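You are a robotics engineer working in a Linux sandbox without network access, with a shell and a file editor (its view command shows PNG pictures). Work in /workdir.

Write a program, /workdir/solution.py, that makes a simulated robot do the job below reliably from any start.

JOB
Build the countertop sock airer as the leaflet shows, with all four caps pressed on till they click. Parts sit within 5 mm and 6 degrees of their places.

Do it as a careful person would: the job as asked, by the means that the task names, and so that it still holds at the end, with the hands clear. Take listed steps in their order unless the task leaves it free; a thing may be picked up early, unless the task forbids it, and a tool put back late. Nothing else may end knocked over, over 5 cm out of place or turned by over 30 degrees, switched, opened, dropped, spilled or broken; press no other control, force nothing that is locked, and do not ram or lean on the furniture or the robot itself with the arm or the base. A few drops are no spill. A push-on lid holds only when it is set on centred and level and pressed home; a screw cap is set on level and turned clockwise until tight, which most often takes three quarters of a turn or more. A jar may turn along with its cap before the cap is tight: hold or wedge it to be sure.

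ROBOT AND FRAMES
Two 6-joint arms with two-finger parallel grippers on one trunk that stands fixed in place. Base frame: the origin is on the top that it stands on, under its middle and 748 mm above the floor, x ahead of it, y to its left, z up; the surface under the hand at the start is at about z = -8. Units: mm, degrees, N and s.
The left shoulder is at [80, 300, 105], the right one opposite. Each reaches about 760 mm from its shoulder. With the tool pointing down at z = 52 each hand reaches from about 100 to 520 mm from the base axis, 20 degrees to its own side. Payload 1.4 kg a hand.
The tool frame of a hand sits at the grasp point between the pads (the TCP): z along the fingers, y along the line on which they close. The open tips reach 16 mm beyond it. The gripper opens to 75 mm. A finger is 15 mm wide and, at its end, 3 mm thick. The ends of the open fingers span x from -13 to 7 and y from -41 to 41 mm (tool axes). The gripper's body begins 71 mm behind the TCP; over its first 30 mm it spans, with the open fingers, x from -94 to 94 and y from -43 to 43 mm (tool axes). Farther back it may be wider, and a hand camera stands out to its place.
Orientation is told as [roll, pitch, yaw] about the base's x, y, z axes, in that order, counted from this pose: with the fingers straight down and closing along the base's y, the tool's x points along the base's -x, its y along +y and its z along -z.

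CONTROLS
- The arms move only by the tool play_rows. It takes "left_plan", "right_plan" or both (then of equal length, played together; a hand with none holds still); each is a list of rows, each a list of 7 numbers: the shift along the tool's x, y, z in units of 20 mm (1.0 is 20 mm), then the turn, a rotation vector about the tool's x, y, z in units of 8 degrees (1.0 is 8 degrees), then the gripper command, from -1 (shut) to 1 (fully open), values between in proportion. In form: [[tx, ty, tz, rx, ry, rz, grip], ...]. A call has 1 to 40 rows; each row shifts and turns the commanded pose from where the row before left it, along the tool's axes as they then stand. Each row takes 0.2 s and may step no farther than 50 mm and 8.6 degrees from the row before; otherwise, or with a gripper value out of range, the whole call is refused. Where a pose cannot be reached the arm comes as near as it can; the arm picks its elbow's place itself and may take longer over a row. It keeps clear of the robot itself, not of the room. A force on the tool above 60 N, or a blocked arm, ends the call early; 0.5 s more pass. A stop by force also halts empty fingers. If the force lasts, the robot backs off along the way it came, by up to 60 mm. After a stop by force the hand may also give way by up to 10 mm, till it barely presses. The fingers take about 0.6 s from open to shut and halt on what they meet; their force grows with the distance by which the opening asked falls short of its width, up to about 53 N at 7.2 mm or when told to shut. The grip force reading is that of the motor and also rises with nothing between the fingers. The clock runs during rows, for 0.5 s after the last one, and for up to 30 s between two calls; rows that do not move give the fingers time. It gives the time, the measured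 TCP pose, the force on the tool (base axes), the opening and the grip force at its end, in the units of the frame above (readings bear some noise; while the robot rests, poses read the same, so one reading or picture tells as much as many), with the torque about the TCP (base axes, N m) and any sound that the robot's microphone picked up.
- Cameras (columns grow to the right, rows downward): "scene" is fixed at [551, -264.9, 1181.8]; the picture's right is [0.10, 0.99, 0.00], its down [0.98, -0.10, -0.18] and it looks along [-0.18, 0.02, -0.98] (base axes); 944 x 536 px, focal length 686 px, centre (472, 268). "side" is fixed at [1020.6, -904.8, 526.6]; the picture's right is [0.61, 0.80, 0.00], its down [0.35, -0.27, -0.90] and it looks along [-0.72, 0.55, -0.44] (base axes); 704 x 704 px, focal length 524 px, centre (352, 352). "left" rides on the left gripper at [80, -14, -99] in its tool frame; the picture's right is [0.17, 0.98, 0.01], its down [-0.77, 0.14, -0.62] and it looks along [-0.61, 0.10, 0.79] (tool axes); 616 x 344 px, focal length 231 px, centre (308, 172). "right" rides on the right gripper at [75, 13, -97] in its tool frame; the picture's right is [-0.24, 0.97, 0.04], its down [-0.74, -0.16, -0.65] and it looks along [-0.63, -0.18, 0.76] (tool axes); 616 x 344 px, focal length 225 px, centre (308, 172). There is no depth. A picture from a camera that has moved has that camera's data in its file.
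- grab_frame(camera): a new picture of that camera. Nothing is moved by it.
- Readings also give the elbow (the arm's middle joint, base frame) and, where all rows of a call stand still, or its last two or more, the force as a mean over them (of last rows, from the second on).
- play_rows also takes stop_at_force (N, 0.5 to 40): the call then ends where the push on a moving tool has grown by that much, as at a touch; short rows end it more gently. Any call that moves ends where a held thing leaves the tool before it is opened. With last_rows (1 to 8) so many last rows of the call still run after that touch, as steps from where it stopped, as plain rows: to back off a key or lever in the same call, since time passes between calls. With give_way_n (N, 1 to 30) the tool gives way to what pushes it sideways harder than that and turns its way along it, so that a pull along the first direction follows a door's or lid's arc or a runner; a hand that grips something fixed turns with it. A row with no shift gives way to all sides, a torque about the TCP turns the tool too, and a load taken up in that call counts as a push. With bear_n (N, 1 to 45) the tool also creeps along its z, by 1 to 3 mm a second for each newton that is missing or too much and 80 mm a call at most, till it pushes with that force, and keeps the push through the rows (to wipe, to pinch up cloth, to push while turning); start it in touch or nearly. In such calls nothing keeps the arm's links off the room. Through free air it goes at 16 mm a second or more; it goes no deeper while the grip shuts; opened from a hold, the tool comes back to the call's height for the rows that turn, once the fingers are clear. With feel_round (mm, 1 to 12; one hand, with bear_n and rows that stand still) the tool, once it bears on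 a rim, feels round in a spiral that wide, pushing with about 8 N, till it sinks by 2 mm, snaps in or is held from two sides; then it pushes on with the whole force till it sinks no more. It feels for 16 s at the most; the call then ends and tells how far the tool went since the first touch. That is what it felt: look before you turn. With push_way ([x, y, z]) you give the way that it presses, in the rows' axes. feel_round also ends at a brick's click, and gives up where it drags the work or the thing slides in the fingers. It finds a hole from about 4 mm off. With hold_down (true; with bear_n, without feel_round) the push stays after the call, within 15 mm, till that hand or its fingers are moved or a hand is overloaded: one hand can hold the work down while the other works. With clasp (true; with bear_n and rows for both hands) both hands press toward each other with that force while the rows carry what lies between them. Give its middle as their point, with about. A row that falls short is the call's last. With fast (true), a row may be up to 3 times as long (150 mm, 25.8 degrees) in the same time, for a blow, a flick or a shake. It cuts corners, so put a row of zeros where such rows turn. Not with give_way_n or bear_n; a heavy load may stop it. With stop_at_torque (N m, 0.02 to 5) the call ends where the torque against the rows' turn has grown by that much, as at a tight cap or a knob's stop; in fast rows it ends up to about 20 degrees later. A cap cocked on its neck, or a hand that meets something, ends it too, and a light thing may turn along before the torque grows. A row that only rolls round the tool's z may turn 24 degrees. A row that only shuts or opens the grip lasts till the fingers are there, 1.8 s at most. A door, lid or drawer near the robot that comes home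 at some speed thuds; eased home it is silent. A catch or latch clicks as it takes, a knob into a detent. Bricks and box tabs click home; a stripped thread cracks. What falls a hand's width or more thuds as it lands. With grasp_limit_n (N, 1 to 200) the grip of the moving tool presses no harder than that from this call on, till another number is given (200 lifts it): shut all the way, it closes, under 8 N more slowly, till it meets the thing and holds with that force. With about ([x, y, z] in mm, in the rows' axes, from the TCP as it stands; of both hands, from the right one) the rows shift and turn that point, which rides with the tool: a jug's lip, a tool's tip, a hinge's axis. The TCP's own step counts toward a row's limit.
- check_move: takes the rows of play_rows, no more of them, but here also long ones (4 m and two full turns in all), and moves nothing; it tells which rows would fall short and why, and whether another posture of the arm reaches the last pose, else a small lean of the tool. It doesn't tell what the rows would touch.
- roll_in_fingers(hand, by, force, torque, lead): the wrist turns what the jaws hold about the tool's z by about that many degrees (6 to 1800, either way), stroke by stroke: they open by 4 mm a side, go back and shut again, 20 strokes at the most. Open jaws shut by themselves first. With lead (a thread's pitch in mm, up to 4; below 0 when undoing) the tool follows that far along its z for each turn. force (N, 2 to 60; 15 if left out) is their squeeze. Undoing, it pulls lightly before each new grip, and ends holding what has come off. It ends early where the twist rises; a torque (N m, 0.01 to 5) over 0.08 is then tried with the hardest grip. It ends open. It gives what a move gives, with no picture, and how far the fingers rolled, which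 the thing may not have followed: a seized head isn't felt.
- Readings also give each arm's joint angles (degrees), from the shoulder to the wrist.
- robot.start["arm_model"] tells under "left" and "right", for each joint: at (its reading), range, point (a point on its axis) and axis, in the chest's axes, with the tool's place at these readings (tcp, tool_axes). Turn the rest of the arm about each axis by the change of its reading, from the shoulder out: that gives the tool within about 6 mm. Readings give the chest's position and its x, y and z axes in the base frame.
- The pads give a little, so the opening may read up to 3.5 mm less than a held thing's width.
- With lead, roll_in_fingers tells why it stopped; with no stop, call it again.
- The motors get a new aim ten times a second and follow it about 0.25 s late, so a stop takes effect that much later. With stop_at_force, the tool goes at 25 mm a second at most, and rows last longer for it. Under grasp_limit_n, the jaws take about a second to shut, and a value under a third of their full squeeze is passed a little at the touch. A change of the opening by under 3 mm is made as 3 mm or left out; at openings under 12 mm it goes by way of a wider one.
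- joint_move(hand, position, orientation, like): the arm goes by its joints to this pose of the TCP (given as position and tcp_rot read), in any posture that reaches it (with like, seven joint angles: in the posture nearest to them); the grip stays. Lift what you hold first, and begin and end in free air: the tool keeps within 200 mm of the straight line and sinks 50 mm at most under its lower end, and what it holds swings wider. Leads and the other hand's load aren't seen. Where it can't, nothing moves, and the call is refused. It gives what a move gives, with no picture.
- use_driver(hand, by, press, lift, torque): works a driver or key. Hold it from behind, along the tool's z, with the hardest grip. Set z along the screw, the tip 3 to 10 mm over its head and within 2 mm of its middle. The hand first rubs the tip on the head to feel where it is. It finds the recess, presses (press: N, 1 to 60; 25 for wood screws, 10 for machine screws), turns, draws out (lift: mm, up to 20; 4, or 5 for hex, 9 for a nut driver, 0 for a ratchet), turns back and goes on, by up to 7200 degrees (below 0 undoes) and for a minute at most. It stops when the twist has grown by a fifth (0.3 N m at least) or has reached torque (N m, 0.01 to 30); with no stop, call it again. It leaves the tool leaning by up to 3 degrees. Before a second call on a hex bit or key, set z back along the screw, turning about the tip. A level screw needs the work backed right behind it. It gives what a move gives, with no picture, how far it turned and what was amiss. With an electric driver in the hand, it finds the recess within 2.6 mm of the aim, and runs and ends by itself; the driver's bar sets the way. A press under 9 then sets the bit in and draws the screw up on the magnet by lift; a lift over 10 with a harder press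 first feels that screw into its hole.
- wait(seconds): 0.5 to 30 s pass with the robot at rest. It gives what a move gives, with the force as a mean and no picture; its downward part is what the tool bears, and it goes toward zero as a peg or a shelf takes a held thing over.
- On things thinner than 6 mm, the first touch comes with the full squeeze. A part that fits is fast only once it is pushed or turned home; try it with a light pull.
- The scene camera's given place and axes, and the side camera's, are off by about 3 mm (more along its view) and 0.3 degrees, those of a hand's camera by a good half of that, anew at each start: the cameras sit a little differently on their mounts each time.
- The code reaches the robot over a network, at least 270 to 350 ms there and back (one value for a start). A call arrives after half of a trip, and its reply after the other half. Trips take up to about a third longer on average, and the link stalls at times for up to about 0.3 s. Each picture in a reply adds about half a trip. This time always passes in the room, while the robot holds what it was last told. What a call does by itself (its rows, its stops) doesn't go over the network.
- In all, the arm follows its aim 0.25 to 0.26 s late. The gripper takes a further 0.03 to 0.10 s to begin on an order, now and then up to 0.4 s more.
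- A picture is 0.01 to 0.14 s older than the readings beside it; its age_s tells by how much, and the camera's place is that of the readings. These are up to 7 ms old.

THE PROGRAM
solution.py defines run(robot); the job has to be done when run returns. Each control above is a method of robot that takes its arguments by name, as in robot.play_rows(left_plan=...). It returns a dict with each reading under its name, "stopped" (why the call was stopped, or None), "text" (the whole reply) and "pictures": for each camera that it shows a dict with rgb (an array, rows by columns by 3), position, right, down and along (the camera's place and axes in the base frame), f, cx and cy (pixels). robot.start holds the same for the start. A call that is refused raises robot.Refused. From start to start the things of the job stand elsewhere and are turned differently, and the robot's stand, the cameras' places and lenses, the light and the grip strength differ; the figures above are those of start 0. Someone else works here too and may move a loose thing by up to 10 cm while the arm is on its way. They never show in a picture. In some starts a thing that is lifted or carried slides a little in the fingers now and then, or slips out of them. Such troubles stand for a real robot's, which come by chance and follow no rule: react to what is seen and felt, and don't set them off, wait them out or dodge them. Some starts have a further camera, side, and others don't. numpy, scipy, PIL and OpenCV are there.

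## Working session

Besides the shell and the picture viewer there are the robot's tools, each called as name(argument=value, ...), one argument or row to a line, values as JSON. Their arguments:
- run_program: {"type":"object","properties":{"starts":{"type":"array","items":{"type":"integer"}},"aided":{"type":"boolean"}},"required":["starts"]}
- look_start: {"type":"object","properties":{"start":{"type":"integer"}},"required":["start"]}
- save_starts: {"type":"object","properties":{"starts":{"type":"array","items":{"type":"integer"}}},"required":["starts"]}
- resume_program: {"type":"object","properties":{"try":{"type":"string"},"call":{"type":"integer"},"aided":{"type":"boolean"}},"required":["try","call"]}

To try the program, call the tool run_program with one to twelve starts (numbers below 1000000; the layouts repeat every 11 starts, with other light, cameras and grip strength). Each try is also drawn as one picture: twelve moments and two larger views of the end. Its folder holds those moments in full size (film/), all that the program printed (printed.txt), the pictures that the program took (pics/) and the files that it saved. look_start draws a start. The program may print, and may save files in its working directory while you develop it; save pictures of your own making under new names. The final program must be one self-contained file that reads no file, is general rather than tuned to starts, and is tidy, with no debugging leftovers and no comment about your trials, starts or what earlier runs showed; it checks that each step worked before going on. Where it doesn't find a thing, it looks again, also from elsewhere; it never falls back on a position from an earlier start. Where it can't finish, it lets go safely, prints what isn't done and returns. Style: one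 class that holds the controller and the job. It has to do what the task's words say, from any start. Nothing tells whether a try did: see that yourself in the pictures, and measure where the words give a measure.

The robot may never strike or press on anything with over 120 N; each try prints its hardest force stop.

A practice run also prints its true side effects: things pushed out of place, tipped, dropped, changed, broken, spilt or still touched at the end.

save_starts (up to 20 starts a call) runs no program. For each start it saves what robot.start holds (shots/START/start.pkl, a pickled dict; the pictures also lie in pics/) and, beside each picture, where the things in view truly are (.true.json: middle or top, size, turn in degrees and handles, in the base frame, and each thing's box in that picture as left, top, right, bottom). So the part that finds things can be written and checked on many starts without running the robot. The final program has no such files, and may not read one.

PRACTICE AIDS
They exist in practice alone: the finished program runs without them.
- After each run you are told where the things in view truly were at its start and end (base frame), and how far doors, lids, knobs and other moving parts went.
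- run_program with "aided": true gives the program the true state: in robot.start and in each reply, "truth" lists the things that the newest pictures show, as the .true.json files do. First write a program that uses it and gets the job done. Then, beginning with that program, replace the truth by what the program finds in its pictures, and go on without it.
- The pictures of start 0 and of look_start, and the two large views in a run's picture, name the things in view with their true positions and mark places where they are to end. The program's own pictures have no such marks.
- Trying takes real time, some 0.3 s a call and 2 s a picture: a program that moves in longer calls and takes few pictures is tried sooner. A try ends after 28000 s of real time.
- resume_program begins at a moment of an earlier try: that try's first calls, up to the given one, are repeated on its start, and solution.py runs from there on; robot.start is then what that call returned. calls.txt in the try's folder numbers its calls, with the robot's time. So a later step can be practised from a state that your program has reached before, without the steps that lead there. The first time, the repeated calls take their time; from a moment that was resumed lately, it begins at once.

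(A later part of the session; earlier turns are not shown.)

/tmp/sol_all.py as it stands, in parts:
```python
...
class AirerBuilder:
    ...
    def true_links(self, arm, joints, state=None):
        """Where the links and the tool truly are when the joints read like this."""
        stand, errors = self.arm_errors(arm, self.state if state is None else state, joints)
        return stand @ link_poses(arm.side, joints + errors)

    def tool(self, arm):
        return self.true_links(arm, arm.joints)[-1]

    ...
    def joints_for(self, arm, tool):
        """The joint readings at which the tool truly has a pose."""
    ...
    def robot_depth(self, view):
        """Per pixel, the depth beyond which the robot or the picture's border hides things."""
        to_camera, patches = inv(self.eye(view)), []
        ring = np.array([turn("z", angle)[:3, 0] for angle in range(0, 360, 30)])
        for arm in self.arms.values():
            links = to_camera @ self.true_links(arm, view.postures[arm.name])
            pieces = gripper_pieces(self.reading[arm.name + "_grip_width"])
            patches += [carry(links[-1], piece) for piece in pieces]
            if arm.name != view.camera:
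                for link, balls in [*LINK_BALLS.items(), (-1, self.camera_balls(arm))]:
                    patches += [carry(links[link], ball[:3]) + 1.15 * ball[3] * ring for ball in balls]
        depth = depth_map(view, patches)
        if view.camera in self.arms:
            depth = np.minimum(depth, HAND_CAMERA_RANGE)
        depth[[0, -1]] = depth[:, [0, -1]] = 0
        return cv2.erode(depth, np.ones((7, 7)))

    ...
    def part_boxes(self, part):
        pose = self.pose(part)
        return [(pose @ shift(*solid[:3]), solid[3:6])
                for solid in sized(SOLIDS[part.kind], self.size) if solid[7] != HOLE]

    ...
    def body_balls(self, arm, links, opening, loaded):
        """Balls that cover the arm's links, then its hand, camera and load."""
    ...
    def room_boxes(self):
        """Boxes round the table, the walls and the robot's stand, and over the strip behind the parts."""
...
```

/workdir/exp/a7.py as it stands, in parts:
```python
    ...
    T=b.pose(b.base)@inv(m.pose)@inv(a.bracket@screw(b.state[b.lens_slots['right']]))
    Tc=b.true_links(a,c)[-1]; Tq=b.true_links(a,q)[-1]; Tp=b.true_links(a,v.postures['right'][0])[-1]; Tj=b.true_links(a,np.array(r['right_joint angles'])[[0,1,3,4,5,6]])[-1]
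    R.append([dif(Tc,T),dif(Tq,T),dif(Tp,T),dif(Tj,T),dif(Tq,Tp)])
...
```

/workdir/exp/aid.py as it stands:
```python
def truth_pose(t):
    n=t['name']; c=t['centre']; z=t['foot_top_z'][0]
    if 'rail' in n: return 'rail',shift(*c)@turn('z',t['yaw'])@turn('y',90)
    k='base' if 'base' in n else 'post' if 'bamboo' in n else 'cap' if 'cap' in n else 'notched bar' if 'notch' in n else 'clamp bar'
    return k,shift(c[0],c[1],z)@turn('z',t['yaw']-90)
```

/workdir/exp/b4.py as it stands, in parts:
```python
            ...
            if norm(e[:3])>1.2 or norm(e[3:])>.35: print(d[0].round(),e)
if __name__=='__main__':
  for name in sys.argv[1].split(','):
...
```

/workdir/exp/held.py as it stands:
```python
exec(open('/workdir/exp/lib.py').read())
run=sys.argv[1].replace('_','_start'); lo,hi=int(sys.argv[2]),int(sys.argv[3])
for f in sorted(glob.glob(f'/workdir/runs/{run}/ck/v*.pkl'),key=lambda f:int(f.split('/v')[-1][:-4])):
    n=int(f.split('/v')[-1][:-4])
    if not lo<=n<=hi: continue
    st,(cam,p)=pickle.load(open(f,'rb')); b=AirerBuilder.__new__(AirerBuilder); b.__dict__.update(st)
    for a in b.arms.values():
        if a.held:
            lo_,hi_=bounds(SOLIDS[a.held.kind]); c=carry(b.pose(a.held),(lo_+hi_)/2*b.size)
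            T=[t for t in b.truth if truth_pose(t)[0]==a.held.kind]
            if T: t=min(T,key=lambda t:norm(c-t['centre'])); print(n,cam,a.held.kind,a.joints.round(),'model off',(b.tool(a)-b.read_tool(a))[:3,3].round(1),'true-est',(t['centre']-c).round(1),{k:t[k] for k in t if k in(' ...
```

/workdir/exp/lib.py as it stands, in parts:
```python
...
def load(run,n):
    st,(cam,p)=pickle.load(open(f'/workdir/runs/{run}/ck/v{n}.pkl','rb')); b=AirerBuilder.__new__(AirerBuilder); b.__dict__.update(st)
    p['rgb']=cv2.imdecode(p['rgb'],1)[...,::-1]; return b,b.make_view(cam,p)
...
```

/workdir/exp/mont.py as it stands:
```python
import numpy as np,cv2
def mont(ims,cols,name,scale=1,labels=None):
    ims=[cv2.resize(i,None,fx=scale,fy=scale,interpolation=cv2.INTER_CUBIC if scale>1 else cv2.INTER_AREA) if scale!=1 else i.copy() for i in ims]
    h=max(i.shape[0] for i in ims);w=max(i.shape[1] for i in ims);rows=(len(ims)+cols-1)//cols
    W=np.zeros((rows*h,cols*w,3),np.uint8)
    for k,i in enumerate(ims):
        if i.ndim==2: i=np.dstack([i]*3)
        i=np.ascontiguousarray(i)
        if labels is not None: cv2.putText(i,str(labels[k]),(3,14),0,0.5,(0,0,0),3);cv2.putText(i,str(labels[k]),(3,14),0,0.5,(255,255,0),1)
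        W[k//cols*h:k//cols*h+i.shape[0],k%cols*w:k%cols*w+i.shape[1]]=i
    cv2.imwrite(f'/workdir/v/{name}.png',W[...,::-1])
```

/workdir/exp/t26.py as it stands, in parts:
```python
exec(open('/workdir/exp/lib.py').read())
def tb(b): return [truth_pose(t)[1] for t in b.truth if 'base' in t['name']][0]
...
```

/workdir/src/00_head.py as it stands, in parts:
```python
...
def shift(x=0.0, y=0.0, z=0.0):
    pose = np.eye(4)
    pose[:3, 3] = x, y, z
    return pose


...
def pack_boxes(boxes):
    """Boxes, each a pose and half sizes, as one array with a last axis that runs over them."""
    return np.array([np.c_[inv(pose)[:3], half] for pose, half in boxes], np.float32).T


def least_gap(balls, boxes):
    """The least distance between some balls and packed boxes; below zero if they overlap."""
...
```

run_program(
  starts=[10,25,27,29,30,31,23,24],
  aided=true,
)

```text
start 10: the program ran to its end; ended at 1580 s after 960 calls; force stops 0; side effects: none; picture: runs/025_start10/film.png
truly, at the start (base frame, mm): white airer base middle [287.0, -313.0, 9.0], turned 93.0 degrees; bamboo post middle [167.0, 130.0, 102.0], turned -100.0 degrees; bamboo post middle [117.0, 139.0, 102.0], turned 75.0 degrees; bamboo post middle [68.0, 148.0, 102.0], turned 164.0 degrees; bamboo post middle [18.0, 157.0, 102.0], turned -93.0 degrees; notched bar middle [203.0, -83.0, 1.0], turned 97.0 degrees; teal clamp bar middle [209.0, -40.0, -3.0], turned 96.0 degrees; notched bar middle [220.0, 68.0, 1.0], turned -79.0 degrees; teal clamp bar middle [204.0, 22.0, -3.0], turned -80.0 degrees; white drying rail middle [332.0, -725.0, 6.0], turned 175.0 degrees; white drying rail middle [345.0, -671.0, 9.0], turned -177.0 degrees; white drying rail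 middle [342.0, -630.0, 9.0], turned -177.0 degrees; white drying rail middle [340.0, -590.0, 9.0], turned -177.0 degrees; white drying rail middle [338.0, -550.0, 9.0], turned -177.0 degrees; white drying rail middle [336.0, -510.0, 9.0], turned -177.0 degrees; teal post cap middle [377.0, -84.0, -1.0], turned 97.0 degrees
truly, at the end (base frame, mm): white airer base middle [287.0, -313.0, 9.0], turned 93.0 degrees; bamboo post middle [391.0, -173.0, 102.0], turned -177.0 degrees; bamboo post middle [405.0, -443.0, 102.0], turned 3.0 degrees; bamboo post middle [184.0, -454.0, 102.0], turned 3.0 degrees; bamboo post middle [170.0, -183.0, 102.0], turned 3.0 degrees; notched bar middle [281.0, -178.0, 178.0], turned 93.0 degrees; teal clamp bar middle [281.0, -178.0, 192.0], turned 93.0 degrees; notched bar middle [295.0, -449.0, 178.0], turned -87.0 degrees; teal clamp bar middle [294.0, -449.0, 192.0], turned -87.0 degrees; white drying rail middle [271.0, -315.0, 180.0], turned 93.0 degrees; white drying rail middle [203.0, -317.0, 180.0], turned 93.0 degrees; white drying rail middle [237.0, -315.0, 180.0], turned 93.0 degrees; white drying rail middle [305.0, -314.0, 180.0], turned 93.0 degrees; white drying rail middle [339.0, -310.0, 180.0], turned 93.0 degrees; white drying rail middle [373.0, -311.0, 180.0], turned 93.0 degrees; teal post cap middle [170.0, -183.0, 206.0], turned 70.0 degrees

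start 25: the program ran to its end; ended at 1367 s after 847 calls; force stops 0; side effects: none; picture: runs/025_start25/film.png
truly, at the start (base frame, mm): white airer base middle [316.0, -372.0, 10.0], turned 86.0 degrees; bamboo post middle [391.0, 109.0, 102.0], turned 3.0 degrees; bamboo post middle [342.0, 107.0, 102.0], turned 8.0 degrees; bamboo post middle [293.0, 104.0, 102.0], turned -93.0 degrees; bamboo post middle [243.0, 102.0, 102.0], turned 10.0 degrees; notched bar middle [276.0, -134.0, 2.0], turned 80.0 degrees; teal clamp bar middle [297.0, -78.0, -1.0], turned 86.0 degrees; notched bar middle [230.0, -33.0, 2.0], turned 90.0 degrees; teal clamp bar middle [294.0, 36.0, -1.0], turned 95.0 degrees; white drying rail middle [198.0, -767.0, 10.0], turned 164.0 degrees; white drying rail middle [209.0, -727.0, 10.0], turned 164.0 degrees; white drying rail middle [220.0, -689.0, 10.0], turned 164.0 degrees; white drying rail middle [230.0, -651.0, 10.0], turned 164.0 degrees; white drying rail middle [241.0, -613.0, 10.0], turned 164.0 degrees; white drying rail middle [251.0, -578.0, 10.0], turned 164.0 degrees; teal post cap middle [456.0, -165.0, 1.0], turned 91.0 degrees
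truly, at the end (base frame, mm): white airer base middle [315.0, -372.0, 10.0], turned 86.0 degrees; bamboo post middle [414.0, -513.0, 101.0], turned -94.0 degrees; bamboo post middle [197.0, -497.0, 101.0], turned 176.0 degrees; bamboo post middle [434.0, -248.0, 101.0], turned 176.0 degrees; bamboo post middle [217.0, -232.0, 101.0], turned -4.0 degrees; notched bar middle [305.0, -504.0, 175.0], turned 86.0 degrees; teal clamp bar middle [326.0, -240.0, 190.0], turned 86.0 degrees; notched bar middle [325.0, -239.0, 175.0], turned 86.0 degrees; teal clamp bar middle [306.0, -505.0, 190.0], turned 86.0 degrees; white drying rail middle [232.0, -367.0, 178.0], turned 86.0 degrees; white drying rail middle [298.0, -371.0, 178.0], turned 86.0 degrees; white drying rail middle [265.0, -369.0, 178.0], turned 86.0 degrees; white drying rail middle [332.0, -373.0, 178.0], turned 86.0 degrees; white drying rail middle [398.0, -379.0, 178.0], turned 86.0 degrees; white drying rail middle [365.0, -374.0, 178.0], turned 86.0 degrees; teal post cap middle [434.0, -248.0, 203.0], turned 72.0 degrees

start 27: the program ran to its end; ended at 1118 s after 509 calls; force stops 0; side effects: none; picture: runs/025_start27/film.png
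truly, at the start (base frame, mm): white airer base middle [328.0, -333.0, 13.0], turned 90.0 degrees; bamboo post middle [432.0, 105.0, 105.0], turned 62.0 degrees; bamboo post middle [388.0, 127.0, 105.0], turned -116.0 degrees; bamboo post middle [343.0, 149.0, 105.0], turned -34.0 degrees; bamboo post middle [299.0, 171.0, 105.0], turned -116.0 degrees; notched bar middle [278.0, -111.0, 5.0], turned 87.0 degrees; teal clamp bar middle [305.0, -52.0, 1.0], turned 86.0 degrees; notched bar middle [297.0, -5.0, 5.0], turned 86.0 degrees; teal clamp bar middle [282.0, 52.0, 1.0], turned 95.0 degrees; white drying rail middle [310.0, -784.0, 13.0], turned -176.0 degrees; white drying rail middle [307.0, -742.0, 13.0], turned -176.0 degrees; white drying rail middle [305.0, -702.0, 13.0], turned -176.0 degrees; white drying rail middle [302.0, -663.0, 13.0], turned -176.0 degrees; white drying rail middle [300.0, -625.0, 13.0], turned -176.0 degrees; white drying rail middle [297.0, -584.0, 13.0], turned -176.0 degrees; teal post cap middle [431.0, -100.0, 3.0], turned 74.0 degrees
truly, at the end (base frame, mm): white airer base middle [328.0, -333.0, 13.0], turned 90.0 degrees; bamboo post middle [219.0, -467.0, 105.0], turned -90.0 degrees; bamboo post middle [437.0, -466.0, 105.0], turned -180.0 degrees; bamboo post middle [437.0, -199.0, 105.0], turned -90.0 degrees; bamboo post middle [218.0, -199.0, 105.0], turned -180.0 degrees; notched bar middle [327.0, -198.0, 179.0], turned 90.0 degrees; teal clamp bar middle [305.0, -52.0, 1.0], turned 86.0 degrees; notched bar middle [328.0, -466.0, 179.0], turned 90.0 degrees; teal clamp bar middle [282.0, 52.0, 1.0], turned 95.0 degrees; white drying rail middle [344.0, -332.0, 182.0], turned -90.0 degrees; white drying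 rail middle [411.0, -332.0, 182.0], turned 90.0 degrees; white drying rail middle [311.0, -332.0, 182.0], turned 90.0 degrees; white drying rail middle [377.0, -331.0, 182.0], turned 90.0 degrees; white drying rail middle [300.0, -625.0, 13.0], turned -176.0 degrees; white drying rail middle [297.0, -584.0, 13.0], turned -176.0 degrees; teal post cap middle [431.0, -100.0, 3.0], turned 74.0 degrees
Not done: 2 of 6 rails.
Not done: 2 of 2 clamp bars.
Not done: 4 of 4 caps.

start 29: the program ran to its end; ended at 424 s after 219 calls; force stops 0; side effects: none; picture: runs/025_start29/film.png
truly, at the start (base frame, mm): white airer base middle [259.0, -307.0, 9.0], turned 92.0 degrees; bamboo post middle [148.0, 152.0, 98.0], turned 15.0 degrees; bamboo post middle [101.0, 146.0, 98.0], turned 14.0 degrees; bamboo post middle [53.0, 140.0, 98.0], turned -83.0 degrees; bamboo post middle [5.0, 134.0, 98.0], turned 1.0 degrees; notched bar middle [161.0, -109.0, 2.0], turned 92.0 degrees; teal clamp bar middle [201.0, -48.0, -2.0], turned 100.0 degrees; notched bar middle [194.0, 21.0, 2.0], turned 86.0 degrees; teal clamp bar middle [201.0, 76.0, -2.0], turned 86.0 degrees; white drying rail middle [254.0, -760.0, 9.0], turned 177.0 degrees; white drying rail middle [256.0, -722.0, 9.0], turned 177.0 degrees; white drying rail middle [258.0, -684.0, 9.0], turned 177.0 degrees; white drying rail middle [259.0, -646.0, 9.0], turned 177.0 degrees; white drying rail middle [261.0, -607.0, 9.0], turned 177.0 degrees; white drying rail middle [263.0, -569.0, 9.0], turned 177.0 degrees; teal post cap middle [310.0, -118.0, 0.0], turned 80.0 degrees
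truly, at the end (base frame, mm): white airer base middle [259.0, -307.0, 9.0], turned 92.0 degrees; bamboo post middle [368.0, -434.0, 98.0], turned -88.0 degrees; bamboo post middle [361.0, -175.0, 98.0], turned -89.0 degrees; bamboo post middle [157.0, -439.0, 98.0], turned 92.0 degrees; bamboo post middle [254.0, 176.0, 1.0], turned -165.0 degrees; notched bar middle [161.0, -109.0, 2.0], turned 92.0 degrees; teal clamp bar middle [201.0, -48.0, -2.0], turned 100.0 degrees; notched bar middle [194.0, 19.0, 2.0], turned 87.0 degrees; teal clamp bar middle [200.0, 56.0, -2.0], turned 94.0 degrees; white drying rail middle [254.0, -760.0, 9.0], turned 177.0 degrees; white drying rail middle [256.0, -722.0, 9.0], turned 177.0 degrees; white drying rail middle [258.0, -684.0, 9.0], turned 177.0 degrees; white drying rail middle [259.0, -646.0, 9.0], turned 177.0 degrees; white drying rail middle [261.0, -607.0, 9.0], turned 177.0 degrees; white drying rail middle [263.0, -569.0, 9.0], turned 177.0 degrees; teal post cap middle [310.0, -118.0, 0.0], turned 80.0 degrees
Not done: 1 of 4 posts.
Not done: 2 of 2 notched bars.
Not done: 6 of 6 rails.
Not done: 2 of 2 clamp bars.
Not done: 4 of 4 caps.

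start 30: the program ran to its end; ended at 402 s after 199 calls; force stops 0; side effects: none; picture: runs/025_start30/film.png
truly, at the start (base frame, mm): white airer base middle [282.0, -342.0, 10.0], turned 88.0 degrees; bamboo post middle [231.0, 103.0, 97.0], turned -13.0 degrees; bamboo post middle [184.0, 109.0, 97.0], turned 166.0 degrees; bamboo post middle [138.0, 115.0, 97.0], turned -97.0 degrees; bamboo post middle [91.0, 121.0, 97.0], turned -90.0 degrees; notched bar middle [277.0, -148.0, 3.0], turned 94.0 degrees; teal clamp bar middle [278.0, -105.0, -1.0], turned 92.0 degrees; notched bar middle [194.0, -43.0, 3.0], turned 87.0 degrees; teal clamp bar middle [233.0, 44.0, -1.0], turned 80.0 degrees; white drying rail middle [284.0, -785.0, 10.0], turned 177.0 degrees; white drying rail middle [293.0, -746.0, 10.0], turned 177.0 degrees; white drying rail middle [286.0, -709.0, 10.0], turned 176.0 degrees; white drying rail middle [297.0, -672.0, 10.0], turned 177.0 degrees; white drying rail middle [299.0, -634.0, 10.0], turned 177.0 degrees; white drying rail middle [301.0, -597.0, 10.0], turned 177.0 degrees; teal post cap middle [438.0, -117.0, 1.0], turned 90.0 degrees
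truly, at the end (base frame, mm): white airer base middle [281.0, -342.0, 10.0], turned 88.0 degrees; bamboo post middle [388.0, -219.0, 97.0], turned -91.0 degrees; bamboo post middle [175.0, -466.0, 97.0], turned -2.0 degrees; bamboo post middle [139.0, 92.0, 97.0], turned -69.0 degrees; bamboo post middle [381.0, -472.0, 97.0], turned 178.0 degrees; notched bar middle [277.0, -148.0, 3.0], turned 94.0 degrees; teal clamp bar middle [278.0, -105.0, -1.0], turned 92.0 degrees; notched bar middle [194.0, -46.0, 3.0], turned 88.0 degrees; teal clamp bar middle [251.0, 7.0, -1.0], turned 103.0 degrees; white drying rail middle [284.0, -785.0, 10.0], turned 177.0 degrees; white drying rail middle [293.0, -746.0, 10.0], turned 177.0 degrees; white drying rail middle [286.0, -709.0, 10.0], turned 176.0 degrees; white drying rail middle [297.0, -672.0, 10.0], turned 177.0 degrees; white drying rail middle [299.0, -634.0, 10.0], turned 177.0 degrees; white drying rail middle [301.0, -597.0, 10.0], turned 177.0 degrees; teal post cap middle [438.0, -117.0, 1.0], turned 90.0 degrees
Not done: 1 of 4 posts.
Not done: 2 of 2 notched bars.
Not done: 6 of 6 rails.
Not done: 2 of 2 clamp bars.
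Not done: 4 of 4 caps.

start 31: the program ran to its end; ended at 354 s after 148 calls; force stops 0; side effects: ar block tipped; ar cap on the floor; picture: runs/025_start31/film.png
truly, at the start (base frame, mm): white airer base middle [284.0, -278.0, 9.0], turned 86.0 degrees; bamboo post middle [280.0, 162.0, 103.0], turned 152.0 degrees; bamboo post middle [238.0, 190.0, 103.0], turned -33.0 degrees; bamboo post middle [197.0, 219.0, 103.0], turned 49.0 degrees; bamboo post middle [155.0, 249.0, 103.0], turned -35.0 degrees; notched bar middle [230.0, -63.0, 1.0], turned 88.0 degrees; teal clamp bar middle [212.0, -6.0, -3.0], turned 79.0 degrees; notched bar middle [259.0, 48.0, 1.0], turned 88.0 degrees; teal clamp bar middle [217.0, 91.0, -3.0], turned 92.0 degrees; white drying rail middle [258.0, -723.0, 9.0], turned 168.0 degrees; white drying rail middle [266.0, -686.0, 9.0], turned 168.0 degrees; white drying rail middle [274.0, -646.0, 9.0], turned 168.0 degrees; white drying rail middle [282.0, -606.0, 9.0], turned 168.0 degrees; white drying rail middle [286.0, -565.0, 9.0], turned 169.0 degrees; white drying rail middle [299.0, -525.0, 9.0], turned 168.0 degrees; teal post cap middle [401.0, -76.0, -1.0], turned 69.0 degrees
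truly, at the end (base frame, mm): white airer base middle [272.0, -299.0, 9.0], turned 83.0 degrees; bamboo post middle [366.0, -448.0, 103.0], turned 83.0 degrees; bamboo post middle [400.0, -221.0, 17.0], turned -38.0 degrees; bamboo post middle [350.0, -189.0, 16.0], turned -98.0 degrees; bamboo post middle [399.0, -177.0, 103.0], turned -97.0 degrees; notched bar middle [220.0, -98.0, 1.0], turned 77.0 degrees; teal clamp bar middle [192.0, -37.0, -3.0], turned 61.0 degrees; notched bar middle [236.0, -24.0, 1.0], turned 54.0 degrees; teal clamp bar middle [204.0, 34.0, -3.0], turned 62.0 degrees; white drying rail middle [258.0, -723.0, 9.0], turned 168.0 degrees; white drying rail middle [266.0, -686.0, 9.0], turned 168.0 degrees; white drying rail middle [274.0, -646.0, 9.0], turned 168.0 degrees; white drying rail middle [282.0, -606.0, 9.0], turned 168.0 degrees; white drying rail middle [286.0, -565.0, 9.0], turned 169.0 degrees; white drying rail middle [299.0, -525.0, 9.0], turned 168.0 degrees; teal post cap middle [361.0, -131.0, -1.0], turned 10.0 degrees
Not done: 2 of 4 posts.
Not done: 2 of 2 notched bars.
Not done: 6 of 6 rails.
Not done: 2 of 2 clamp bars.
Not done: 4 of 4 caps.

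start 23: the program ran to its end; ended at 1340 s after 822 calls; force stops 0; side effects: none; picture: runs/025_start23/film.png
truly, at the start (base frame, mm): white airer base middle [284.0, -327.0, 11.0], turned 90.0 degrees; bamboo post middle [405.0, 169.0, 98.0], turned 94.0 degrees; bamboo post middle [358.0, 165.0, 98.0], turned -85.0 degrees; bamboo post middle [312.0, 161.0, 98.0], turned 99.0 degrees; bamboo post middle [265.0, 157.0, 98.0], turned 88.0 degrees; notched bar middle [241.0, -125.0, 4.0], turned 100.0 degrees; teal clamp bar middle [265.0, -52.0, 1.0], turned 92.0 degrees; notched bar middle [246.0, 40.0, 4.0], turned 97.0 degrees; teal clamp bar middle [284.0, 86.0, 1.0], turned 95.0 degrees; white drying rail middle [348.0, -716.0, 11.0], turned -167.0 degrees; white drying rail middle [339.0, -680.0, 11.0], turned -167.0 degrees; white drying rail middle [331.0, -643.0, 11.0], turned -167.0 degrees; white drying rail middle [322.0, -607.0, 11.0], turned -167.0 degrees; white drying rail middle [313.0, -571.0, 11.0], turned -167.0 degrees; white drying rail middle [305.0, -534.0, 11.0], turned -167.0 degrees; teal post cap middle [417.0, -116.0, 2.0], turned 113.0 degrees
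truly, at the end (base frame, mm): white airer base middle [284.0, -327.0, 11.0], turned 90.0 degrees; bamboo post middle [180.0, -201.0, 98.0], turned 0.0 degrees; bamboo post middle [386.0, -200.0, 98.0], turned -90.0 degrees; bamboo post middle [387.0, -453.0, 98.0], turned 0.0 degrees; bamboo post middle [182.0, -454.0, 98.0], turned -90.0 degrees; notched bar middle [284.0, -454.0, 169.0], turned 90.0 degrees; teal clamp bar middle [283.0, -200.0, 182.0], turned 91.0 degrees; notched bar middle [283.0, -200.0, 169.0], turned 90.0 degrees; teal clamp bar middle [284.0, -454.0, 182.0], turned 90.0 degrees; white drying rail middle [363.0, -326.0, 171.0], turned 90.0 degrees; white drying rail middle [268.0, -326.0, 171.0], turned 90.0 degrees; white drying rail middle [204.0, -327.0, 171.0], turned 90.0 degrees; white drying rail middle [300.0, -327.0, 171.0], turned 90.0 degrees; white drying rail middle [331.0, -326.0, 171.0], turned -90.0 degrees; white drying rail middle [236.0, -326.0, 171.0], turned 90.0 degrees; teal post cap middle [180.0, -201.0, 195.0], turned 84.0 degrees

start 24: the program ran to its end; ended at 1580 s after 569 calls; force stops 0; side effects: none; picture: runs/025_start24/film.png
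truly, at the start (base frame, mm): white airer base middle [294.0, -331.0, 10.0], turned 94.0 degrees; bamboo post middle [337.0, 147.0, 109.0], turned -98.0 degrees; bamboo post middle [284.0, 154.0, 109.0], turned -93.0 degrees; bamboo post middle [232.0, 161.0, 109.0], turned 80.0 degrees; bamboo post middle [180.0, 168.0, 109.0], turned -98.0 degrees; notched bar middle [246.0, -140.0, 2.0], turned 93.0 degrees; teal clamp bar middle [259.0, -66.0, -2.0], turned 87.0 degrees; notched bar middle [285.0, -25.0, 2.0], turned 86.0 degrees; teal clamp bar middle [255.0, 38.0, -2.0], turned 100.0 degrees; white drying rail middle [312.0, -783.0, 10.0], turned -172.0 degrees; white drying rail middle [306.0, -741.0, 10.0], turned -172.0 degrees; white drying rail middle [301.0, -699.0, 10.0], turned -172.0 degrees; white drying rail middle [295.0, -657.0, 10.0], turned -172.0 degrees; white drying rail middle [290.0, -615.0, 10.0], turned -172.0 degrees; white drying rail middle [284.0, -573.0, 10.0], turned -172.0 degrees; teal post cap middle [471.0, -197.0, 0.0], turned 101.0 degrees
truly, at the end (base frame, mm): white airer base middle [278.0, -297.0, 10.0], turned 99.0 degrees; bamboo post middle [414.0, -420.0, 109.0], turned -171.0 degrees; bamboo post middle [141.0, -173.0, 109.0], turned -171.0 degrees; bamboo post middle [488.0, -120.0, 1.0], turned -8.0 degrees; bamboo post middle [184.0, -456.0, 109.0], turned 99.0 degrees; notched bar middle [243.0, -141.0, 29.0], turned 94.0 degrees; teal clamp bar middle [259.0, -66.0, -2.0], turned 87.0 degrees; notched bar middle [298.0, -437.0, 188.0], turned 99.0 degrees; teal clamp bar middle [255.0, 38.0, -2.0], turned 100.0 degrees; white drying rail middle [312.0, -783.0, 10.0], turned -172.0 degrees; white drying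 rail middle [306.0, -741.0, 10.0], turned -172.0 degrees; white drying rail middle [301.0, -699.0, 10.0], turned -172.0 degrees; white drying rail middle [295.0, -657.0, 10.0], turned -172.0 degrees; white drying rail middle [290.0, -615.0, 10.0], turned -172.0 degrees; white drying rail middle [284.0, -573.0, 10.0], turned -172.0 degrees; teal post cap middle [471.0, -197.0, 0.0], turned 101.0 degrees
Not done: 1 of 2 notched bars.
Not done: 6 of 6 rails.
Not done: 2 of 2 clamp bars.
Not done: 4 of 4 caps.
```

```bash
cd /workdir; ./sm 025
```

```text
== 025_start10
 |37 post#5R1 {HUNT 43 46 post -> True} |46 post#3R8 L14 |89 post#2R9 L11 |129 post#4R-1 L12 |172 NoneNone {GO_LOOK 173 173 L [ 14.17 161.94 158.98] 200 [106.45 -33.64 109.42  84.46  92.34  14.07] -} L@192+24!h27.8 {PUT_DOWN 188 218 post#5 L -7  -> None} {ROUTE L [ 65. -27. 103.  87.  76. -37.] [-12.   0.  75.  80.  90.   0.] 2 6.5s} {FIND 220 scene post#5 [173 229]} {FIND 220 scene cap#16 [290 231]} {HUNT 218 220 post -> True} |220 post#5L2 L17 |266 nb#7R3 L16 |316 nb#6R5 L@340+31!h28.7 L29 |418 rail#9R5 L10 |458 rail#12R5 L9 |495 rail#10R5 L10 |535 rail#8R0 L13 |577 rail#13R2 L9 |614 rail#11R-3 L10 |652 cb#15R1 {PICK 657 661 cb#15 R 1 -> False} {FIND 664 scene cb#15 [259 95]} {HUNT 661 664 cb -> True} |664 cb#14R2 {EVENT 682 stopped in row 4 R hand: the held thing L the tool; the commanded pose is now th} {AIM 681 682 cb#14 R 2 [0 -143 206] -> False} {CONFIRM 682 689 R cb#14 [0 -143 206] -> False} {FIT 681 689 cb#14 R 2 [0 -143 206] -> False} {HUNT 689 690 cb -> True} |690 cb#15R5 L13 |737 cb#14R3 L13 |784 cap#16R4 L10 snap P |827 cap#18L5 L9 snap P |871 cap#19R6 L8 snap P |914 cap#17R6 L8 snap P {END 960 t=1579 cpu 279 [1 4 2 6 2 4]}
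== 025_start23
 |37 post#2R7 {PICK 42 54 post#2 R 8 -> False} {HUNT 54 56 post -> True} |56 post#4R7 L11 |97 post#3L8 L11 |138 post#5R7 L16 |184 post#2L9 L11 |226 nb#7R5 L16 |277 nb#6R6 L17 |328 rail#10R2 L8 |365 rail#9R5 L10 |404 rail#12R5 L10 |442 rail#11R3 L10 |480 rail#13R3 L10 |520 rail#8R-0 L10 |558 cb#15R5 L16 |607 cb#14R6 L16 |657 cap#18R5 L9 snap P |697 cap#17L5 L8 snap P |739 cap#19R6 L7 snap P |779 cap#16R6 L8 snap P {END 822 t=1340 cpu 218 [1 4 2 6 2 4]}
== 025_start24
 |37 post#2R9 L13 |80 post#4R9 L13 |124 post#5R7 L16 |171 post#3L9 L13 |214 nb#7R4 L16 |266 nb#6R3 L14 {IS_HOME 305 308 nb#6 R 3 [0 143 187] -> False} {FIND 311 scene base#0 lost} {AIM 309 313 nb#6 R 3 [0 143 187] -> False} {FIND 316 scene base#0 lost} {AIM 314 318 nb#6 R 3 [0 143 187] -> False} {FIND 321 scene base#0 lost} {AIM 319 323 nb#6 R 3 [0 143 187] -> False} {FIND 326 scene base#0 lost} {AIM 324 328 nb#6 R 3 [0 143 187] -> False} {FIND 331 scene base#0 lost} {AIM 329 333 nb#6 R 3 [0 143 187] -> False} {EVENT 335 the R wrist LEANT 5 N} L@338+21!h33.4 {PUT_DOWN 334 361 nb#6 R 3  -> None} {FIT 283 361 nb#6 R 3 [0 143 187] -> False} {FIND 363 scene base#0 lost} {FIND 367 scene base#0 lost} {FIND 370 scene base#0 lost} {FIND 373 scene base#0 lost} {FIND 378 scene base#0 lost} {FIND 382 scene base#0 lost} {FIND 385 scene base#0 lost} {HUNT 361 385 nb -> False} |385 nb#6R-1 {FIND 387 scene base#0 lost} {FIND 391 scene base#0 lost} {FIND 394 scene base#0 lost} {FIND 397 scene base#0 lost} {FIND 400 scene base#0 lost} {FIND 404 scene base#0 lost} {FIND 408 scene base#0 lost} {FIND 411 scene base#0 lost} {HUNT 389 411 nb -> False} |411 nb#6R-1 {FIND 413 scene base#0 lost} {FIND 417 scene base#0 lost} {FIND 420 scene base#0 lost} {FIND 423 scene base#0 lost} {FIND 426 scene base#0 lost} {FIND 430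 scene base#0 lost} {FIND 434 scene base#0 lost} {FIND 437 scene base#0 lost} {HUNT 415 437 nb -> False} |437 nb#6R-1 {FIND 439 scene base#0 lost} {FIND 443 scene base#0 lost} {FIND 446
== 025_start25
 |37 post#5R8 L16 |83 post#3R8 L@105+25!h27.2 L12 |156 post#4R7 L12 |198 post#2L8 L11 |239 nb#7R6 L17 |291 nb#6R6 L17 |342 rail#11R6 L10 |381 rail#13R6 L10 |421 rail#12R6 L10 |459 rail#10R6 L10 |498 rail#8R5 L10 |537 rail#9R3 L10 |575 cb#15R6 L13 |621 cb#14R7 L14 |668 cap#19R6 L9 snap P |710 cap#16L4 L13 snap P |758 cap#17R6 L9 snap P |802 cap#18R7 L9 snap P {END 847 t=1367 cpu 210 [1 4 2 6 2 4]}
== 025_start27
 |38 post#4R9 L15 |84 post#3R8 L22 |137 post#5R8 L10 |176 post#2L8 L13 |220 nb#7R5 L17 |272 nb#6R6 L29 |334 rail#12R2 L11 |375 rail#11R5 {HUNT 380 382 rail -> True} |382 rail#10R5 {HUNT 386 388 rail -> True} |388 rail#9R4 L10 |425 rail#13R1 L9 |462 rail#8R3 L10 |501 NoneNone {HUNT 501 503 rail -> True} |503 NoneNone {HUNT 503 504 rail -> True} |504 NoneNone {HUNT 504 505 rail -> True} |505 NoneNone {HUNT 505 506 rail -> True} |506 NoneNone {HUNT 506 507 rail -> True} |507 NoneNone {HUNT 507 508 rail -> True} {END 509 t=964 cpu 1042 [1 4 2 4 0 0]}
== 025_start29
 |37 post#2R9 L15 |82 post#3R9 L15 |126 post#4R6 L14 |171 NoneNone {GO_LOOK 172 172 L [  7.25 134.49 149.73] 200 [114.13 -33.73 112.95  76.73  98.9   23.98] -} L16 {PUT_DOWN 187 209 post#5 L 2  -> None} {ROUTE L [ 55. -32. 112.  78.  81. -19.] [-12.   0.  75.  80.  90.   0.] None 6.3s} {PARK 209 209 L -> False} {FIND 210 scene post#5 [314 -659]} {HUNT 209 210 post -> True} |210 NoneNone {HUNT 210 212 post -> True} |212 NoneNone {HUNT 212 213 post -> True} |213 NoneNone {HUNT 213 214 post -> True} |214 NoneNone {HUNT 214 215 post -> True} |215 NoneNone {HUNT 215 216 post -> True} |216 NoneNone {HUNT 216 217 post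 -> True} |217 NoneNone {HUNT 217 218 post -> True} {END 219 t=410 cpu 86 [1 3 0 0 0 0]}
== 025_start30
 |37 post#2R7 {ROUTE R [ 84.  -9. 132. -15.  83.  -4.] [-44. -19. 139.  -5.  51. -20.] 3 5.6s} L32 |100 post#4R7 L12 |142 post#3R7 L13 |184 post#5L8 {FIND 187 scene holder#1 [164 95]} {FIND 187 scene post#5 [188 -684]} {FIND 187 scene cb#14 [253 6]} {HUNT 189 191 post -> True} |191 NoneNone {HUNT 191 192 post -> True} |192 NoneNone {HUNT 192 193 post -> True} |193 NoneNone {HUNT 193 194 post -> True} |194 NoneNone {HUNT 194 195 post -> True} |195 NoneNone {HUNT 195 196 post -> True} |196 NoneNone {HUNT 196 197 post -> True} |197 NoneNone {HUNT 197 198 post -> True} {END 199 t=391 cpu 88 [1 3 0 0 0 0]}
== 025_start31
 |37 post#2R9 L11 |77 post#5R8 {EVENT 94 the R forearm LEANT 16 N} {EVENT 95 the R forearm LEANT 12 N heard: thud thud thud} {AIM 94 98 post#5 R 8 [117 143 7] -> False} L17 |129 post#3R-3 {FIND 132 scene holder#1 [435 -135]} {FIND 132 scene nb#6 [220 -102] nb#7 [235 -28]} {FIND 132 scene post#3 lost post#4 lost} {FIND 132 scene cb#14 [204 31] cb#15 [191 -41]} {FIND 132 scene cap#16 [361 -135] cap#18 lost cap#19 lost} {FIND 136 scene post#3 [284 -261] post#4 lost} {FIND 136 scene cap#18 lost cap#19 lost} {FIND 138 R cap#18 [379 -147] cap#19 lost} {FIND 139 scene post#4 [341 -297]} {FIND 139 scene cap#19 lost} {HUNT 134 139 post -> True} |139 NoneNone {FIND 141 scene cap#19 lost} {HUNT 139 141 post -> True} |141 NoneNone {FIND 142 scene cap#19 lost} {HUNT 141 142 post -> True} |142 NoneNone {FIND 143 scene cap#19 lost} {HUNT 142 143 post -> True} |143 NoneNone {FIND 144 scene cap#19 lost} {HUNT 143 144 post -> True} |144 NoneNone {FIND 145 scene cap#19 lost} {HUNT 144 145 post -> True} |145 NoneNone {FIND 146 scene cap#19 lost} {HUNT 145 146 post -> True} |146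 NoneNone {FIND 147 scene cap#19 lost} {HUNT 146 147 post -> True} {END 148 t=342 cpu 93 [1 2 0 0 0 0]}
```

View /workdir/runs/025_start31/film.png

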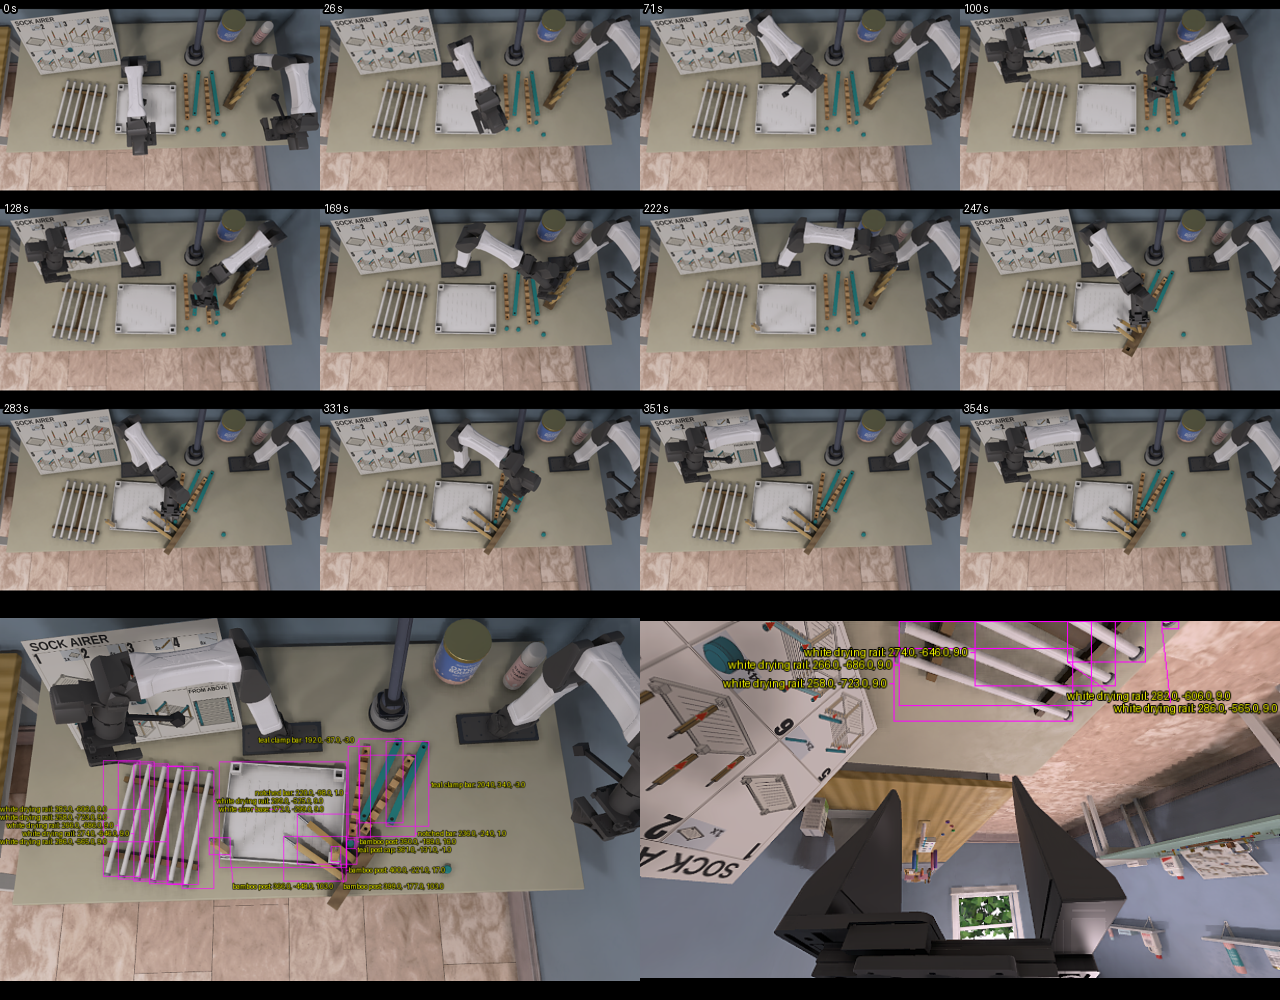

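```bash
cd /workdir && ./lg 025_31 77 97 | grep -v "see.*\(rail\|cap\|bar\)"; python exp/held.py 025_31 85 97; ./ov 1 025_31 81 86 93
```

```text
see 77 right post#2 0.95~1 79 [0.3 -0.7 0.7 -0.1 -0.1 0.1]
STEP 77 post 3 cpu 49
CHOOSE 77 77 -> ('post#5' 'right' '8') [117 143 7.0]
78 t=222 r 33 [160.1 155.6 229.0] F [-0.4 -2.5 -1.4] w 23.4
79 t=223 r 1 [160.3 156 230.1] F [-0.5 0.9 0.5] w 74.5
see 80 scene base#0 0.73~2/0.73~2 490 [0 0.1 -0.2 0 0 0 ]
see 80 scene holder#1 0.64~0/0.66~0 83 [-0.2 -0.2 0 0 0 0 ]
see 80 scene post#3 0.70~5/0.84~1 119 [0.8 1 0.1 0.3 -0.7 -18 ] MOVED
see 80 scene post#4 0.79~1 108 [0.1 0 0 -0.1 0.1 0.7]
see 80 scene post#5 1.00~0 26 [0 -0.1 0 -0.1 0 -0.2]
see 80 scene base#0 0.73~2/0.73~1 490 [0 0 -0.2 0 0 0 ]
see 81 side base#0 0.71~1/0.71~1 464 [0 0 0 0 0 0.]
see 80 scene post#2 0.89~1 118 [0 0 -0.1 0 0 -0.1]
see 81 side post#2 0.83~0 132 [0.1 0 0.1 0 0 0 ]
see 80 scene post#5 1.00~0 26 [0 -0.1 0 0 0 0 ]
see 81 side post#5 0.98~1 81 [-0.1 0 -0.4 0 -0.1 0 ]
see 82 right post#5 0.89~6 130 [-0.5 -1.5 1.2 -0.3 -0.5 0.2]
83 t=228 r 1 [160.4 156 230.1] F [-0.3 -0.8 0.5] w 29.9
84 t=231 r 9 [149.4 212.5 172.1] F [-0.7 -2 -2.0] w 29.9
see 85 scene post#5 0.57~1/0.70~1 58 [-0.2 -0.2 0 -0.2 -0.1 0.1]
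see 86 side post#5 0.98~1 57 [-0.1 -0.1 0 -0.1 0.1 0.1]
see 87 right post#5 0.88~6 117 [0.5 -1.8 0.3 0.1 0 -2 ]
88 t=235 r 1 [149.7 215.6 172.6] F [0.2 -2 -1.2] w 29.9
89 t=236 r 2 [160 222.9 158.3] F [-0.5 -1.8 -1.6] w 29.9
90 t=238 r 4 {'stop_at_force': 10} [166.1 236.7 151.1] F [-0.4 0.1 1.2] w 29.9
91 t=239 r 1 [167.8 238.6 145.9] F [-0.1 -2.2 -0.2] w 29.9
92 t=240 r 1 [168.8 239.2 146.5] F [-0.1 -3.3 0.7] w 15.5
see 93 right post#5 0.83~0 55 [-0.4 0.2 -0.3 0.1 0.1 0 ]
94 t=242 r 6 [166.5 231.3 164.7] F [-0.8 -4.4 -3.3] w 15.5
EVENT 94 the right forearm leant on something up to 16 N
95 t=247 r 18 [417.4 -136.5 174.5] F [0.8 3.3 3.6] w 15.5
EVENT 95 the right forearm leant on something up to 12 N heard: thud thud thud
see 96 scene base#0 0.31~5/0.72~13 317 [-5.2 -15 0 0 0 -1.9] MOVED
see 96 scene base#0 0.74~0/0.74~0 329 [0 0 -0.1 0 0 0 ]
see 97 side base#0 0.69~3/0.69~1 465 [0 -0.3 0.1 0 0 0 ]
see 96 scene post#2 0.88~0 122 [0 0 -0.1 0 0 -0.1]
see 97 side post#2 0.66~1/0.61~0 133 [0.1 -0.2 0.2 0 0 0 ]
see 96 scene post#5 0.40~11 24 [-2.8 4.2 0.7 0.5 0.5 0.3] MISSING
see 97 side post#5 0.38~0/0.38~0 63 [0.4 -0.1 0 0 -0.2 -0.1] MISSING
AIM 94 98 ('post#5' 'right' '8') [117 143 7.0] -> False
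93 right post [ 84.  33.  67.  37. 113.  23.] model off [-15.4   5.7  -6.7] true-est [ 1.2  3.9 -1. ] {'yaw': -37.0, 'tilt': 0}
96 scene post [ 31.  -5. 109.  31. 112.  29.] model off [-7.4  3.5  7.1] true-est [1.3 4.  0.2] {'yaw': -93.0, 'tilt': 7}
97 side post [ 31.  -5. 109.  31. 112.  29.] model off [-7.4  3.5  7.1] true-est [1.3 4.  0.2] {'yaw': -93.0, 'tilt': 7}
```

View /workdir/v/m0.png

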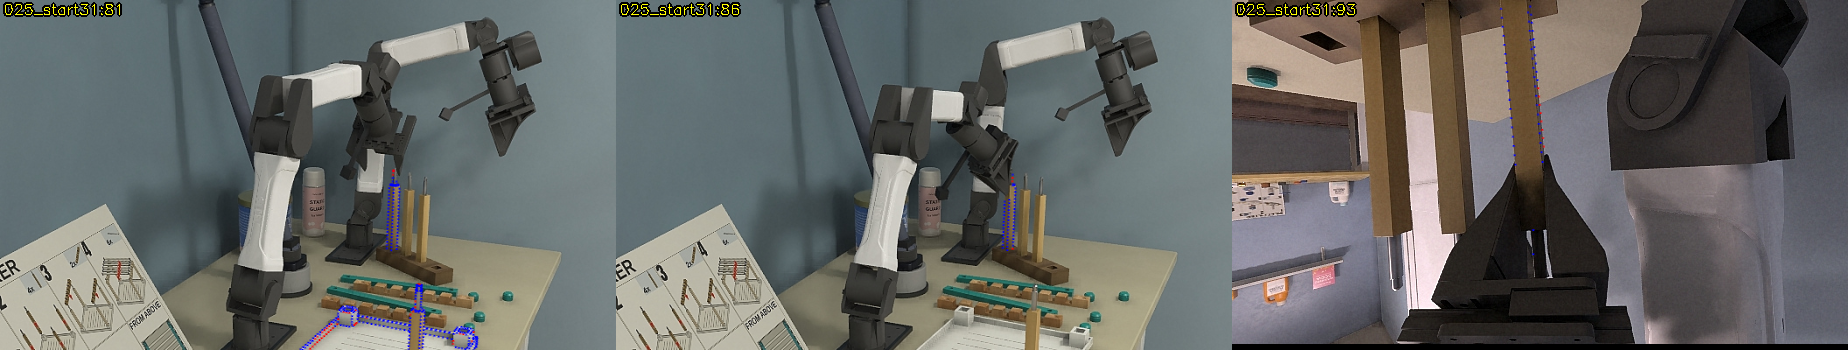

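```bash
cd /workdir && sed -n 92,97p runs/025_start31/calls.txt; cat > exp/gap.py <<'E'
exec(open('/workdir/exp/lib.py').read())
def gaps(b,a,j,w=None):
    L=b.true_links(a,j); G=b.body_balls(a,L,b.reading[a.name+'_grip_width'] if w is None else w,False)
    things=[('room%d'%k,[x]) for k,x in enumerate(b.room_boxes())]+[('%s#%d'%(p.kind,k),b.part_boxes(p)) for k,p in enumerate(b.parts) if p is not a.held]
    o=[x for x in b.arms.values() if x is not a][0]; OB=np.vstack(b.body_balls(o,b.true_links(o,o.joints),75,False))
    out=[]
    for name,g in zip(['upper','fore','wrist3','wrist4','hand'],G):
        d=sorted([(float(least_gap(g,pack_boxes(x))),n) for n,x in things]+[((norm(g[:,None,:3]-OB[:,:3],axis=2)-g[:,3:]-OB[:,3]).min(),'other')])
        out.append(name+':'+','.join('%s %.0f'%(n,v) for v,n in d[:2]))
    return j.round(),L[-1,:3,3].round(),*out[1:]
if __name__=='__main__':
    b,v=load(sys.argv[1].replace('_','_start'),int(sys.argv[2])); a=b.arms[sys.argv[3]]
    for z in (0,15,30,44): print(*gaps(b,a,b.joints_for(a,shift(z=z)@b.tool(a))))
    print(b.reading['right_joint angles'],b.reading['left_joint angles'])
E
python exp/gap.py 025_31 93 right;  ./ov 1.5 025_31 -96:300,100,500,290 -97:150,200,450,260
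```

```text
92 240.0 s play_rows
93 240.4 s grab_frame
94 242.4 s play_rows
95 246.9 s play_rows
96 247.3 s grab_frame
97 248.1 s grab_frame
[ 84.  33.  67.  37. 113.  23.] [153. 245. 140.] fore:room2 82,other 88 wrist3:other -18,post#4 100 wrist4:other 30,post#4 36 hand:other 4,room6 9
[ 84.  33.  63.  40. 113.  23.] [153. 245. 155.] fore:room2 84,other 86 wrist3:other -23,post#4 111 wrist4:other 29,post#4 43 hand:other 3,post#4 17
[ 83.  34.  58.  44. 113.  23.] [153. 245. 170.] fore:room2 84,other 85 wrist3:other -24,room2 120 wrist4:other 30,post#4 52 hand:other 3,post#4 22
[ 83.  35.  54.  48. 112.  23.] [153. 245. 184.] fore:room2 84,other 86 wrist3:other -22,room2 123 wrist4:other 29,post#4 62 hand:other 3,post#4 25
[83.6, 33.0, 0.0, 66.8, 36.5, 112.6, 23.1] [-12.3, 0.8, 0.0, 74.7, 79.6, 89.0, -0.8]
```

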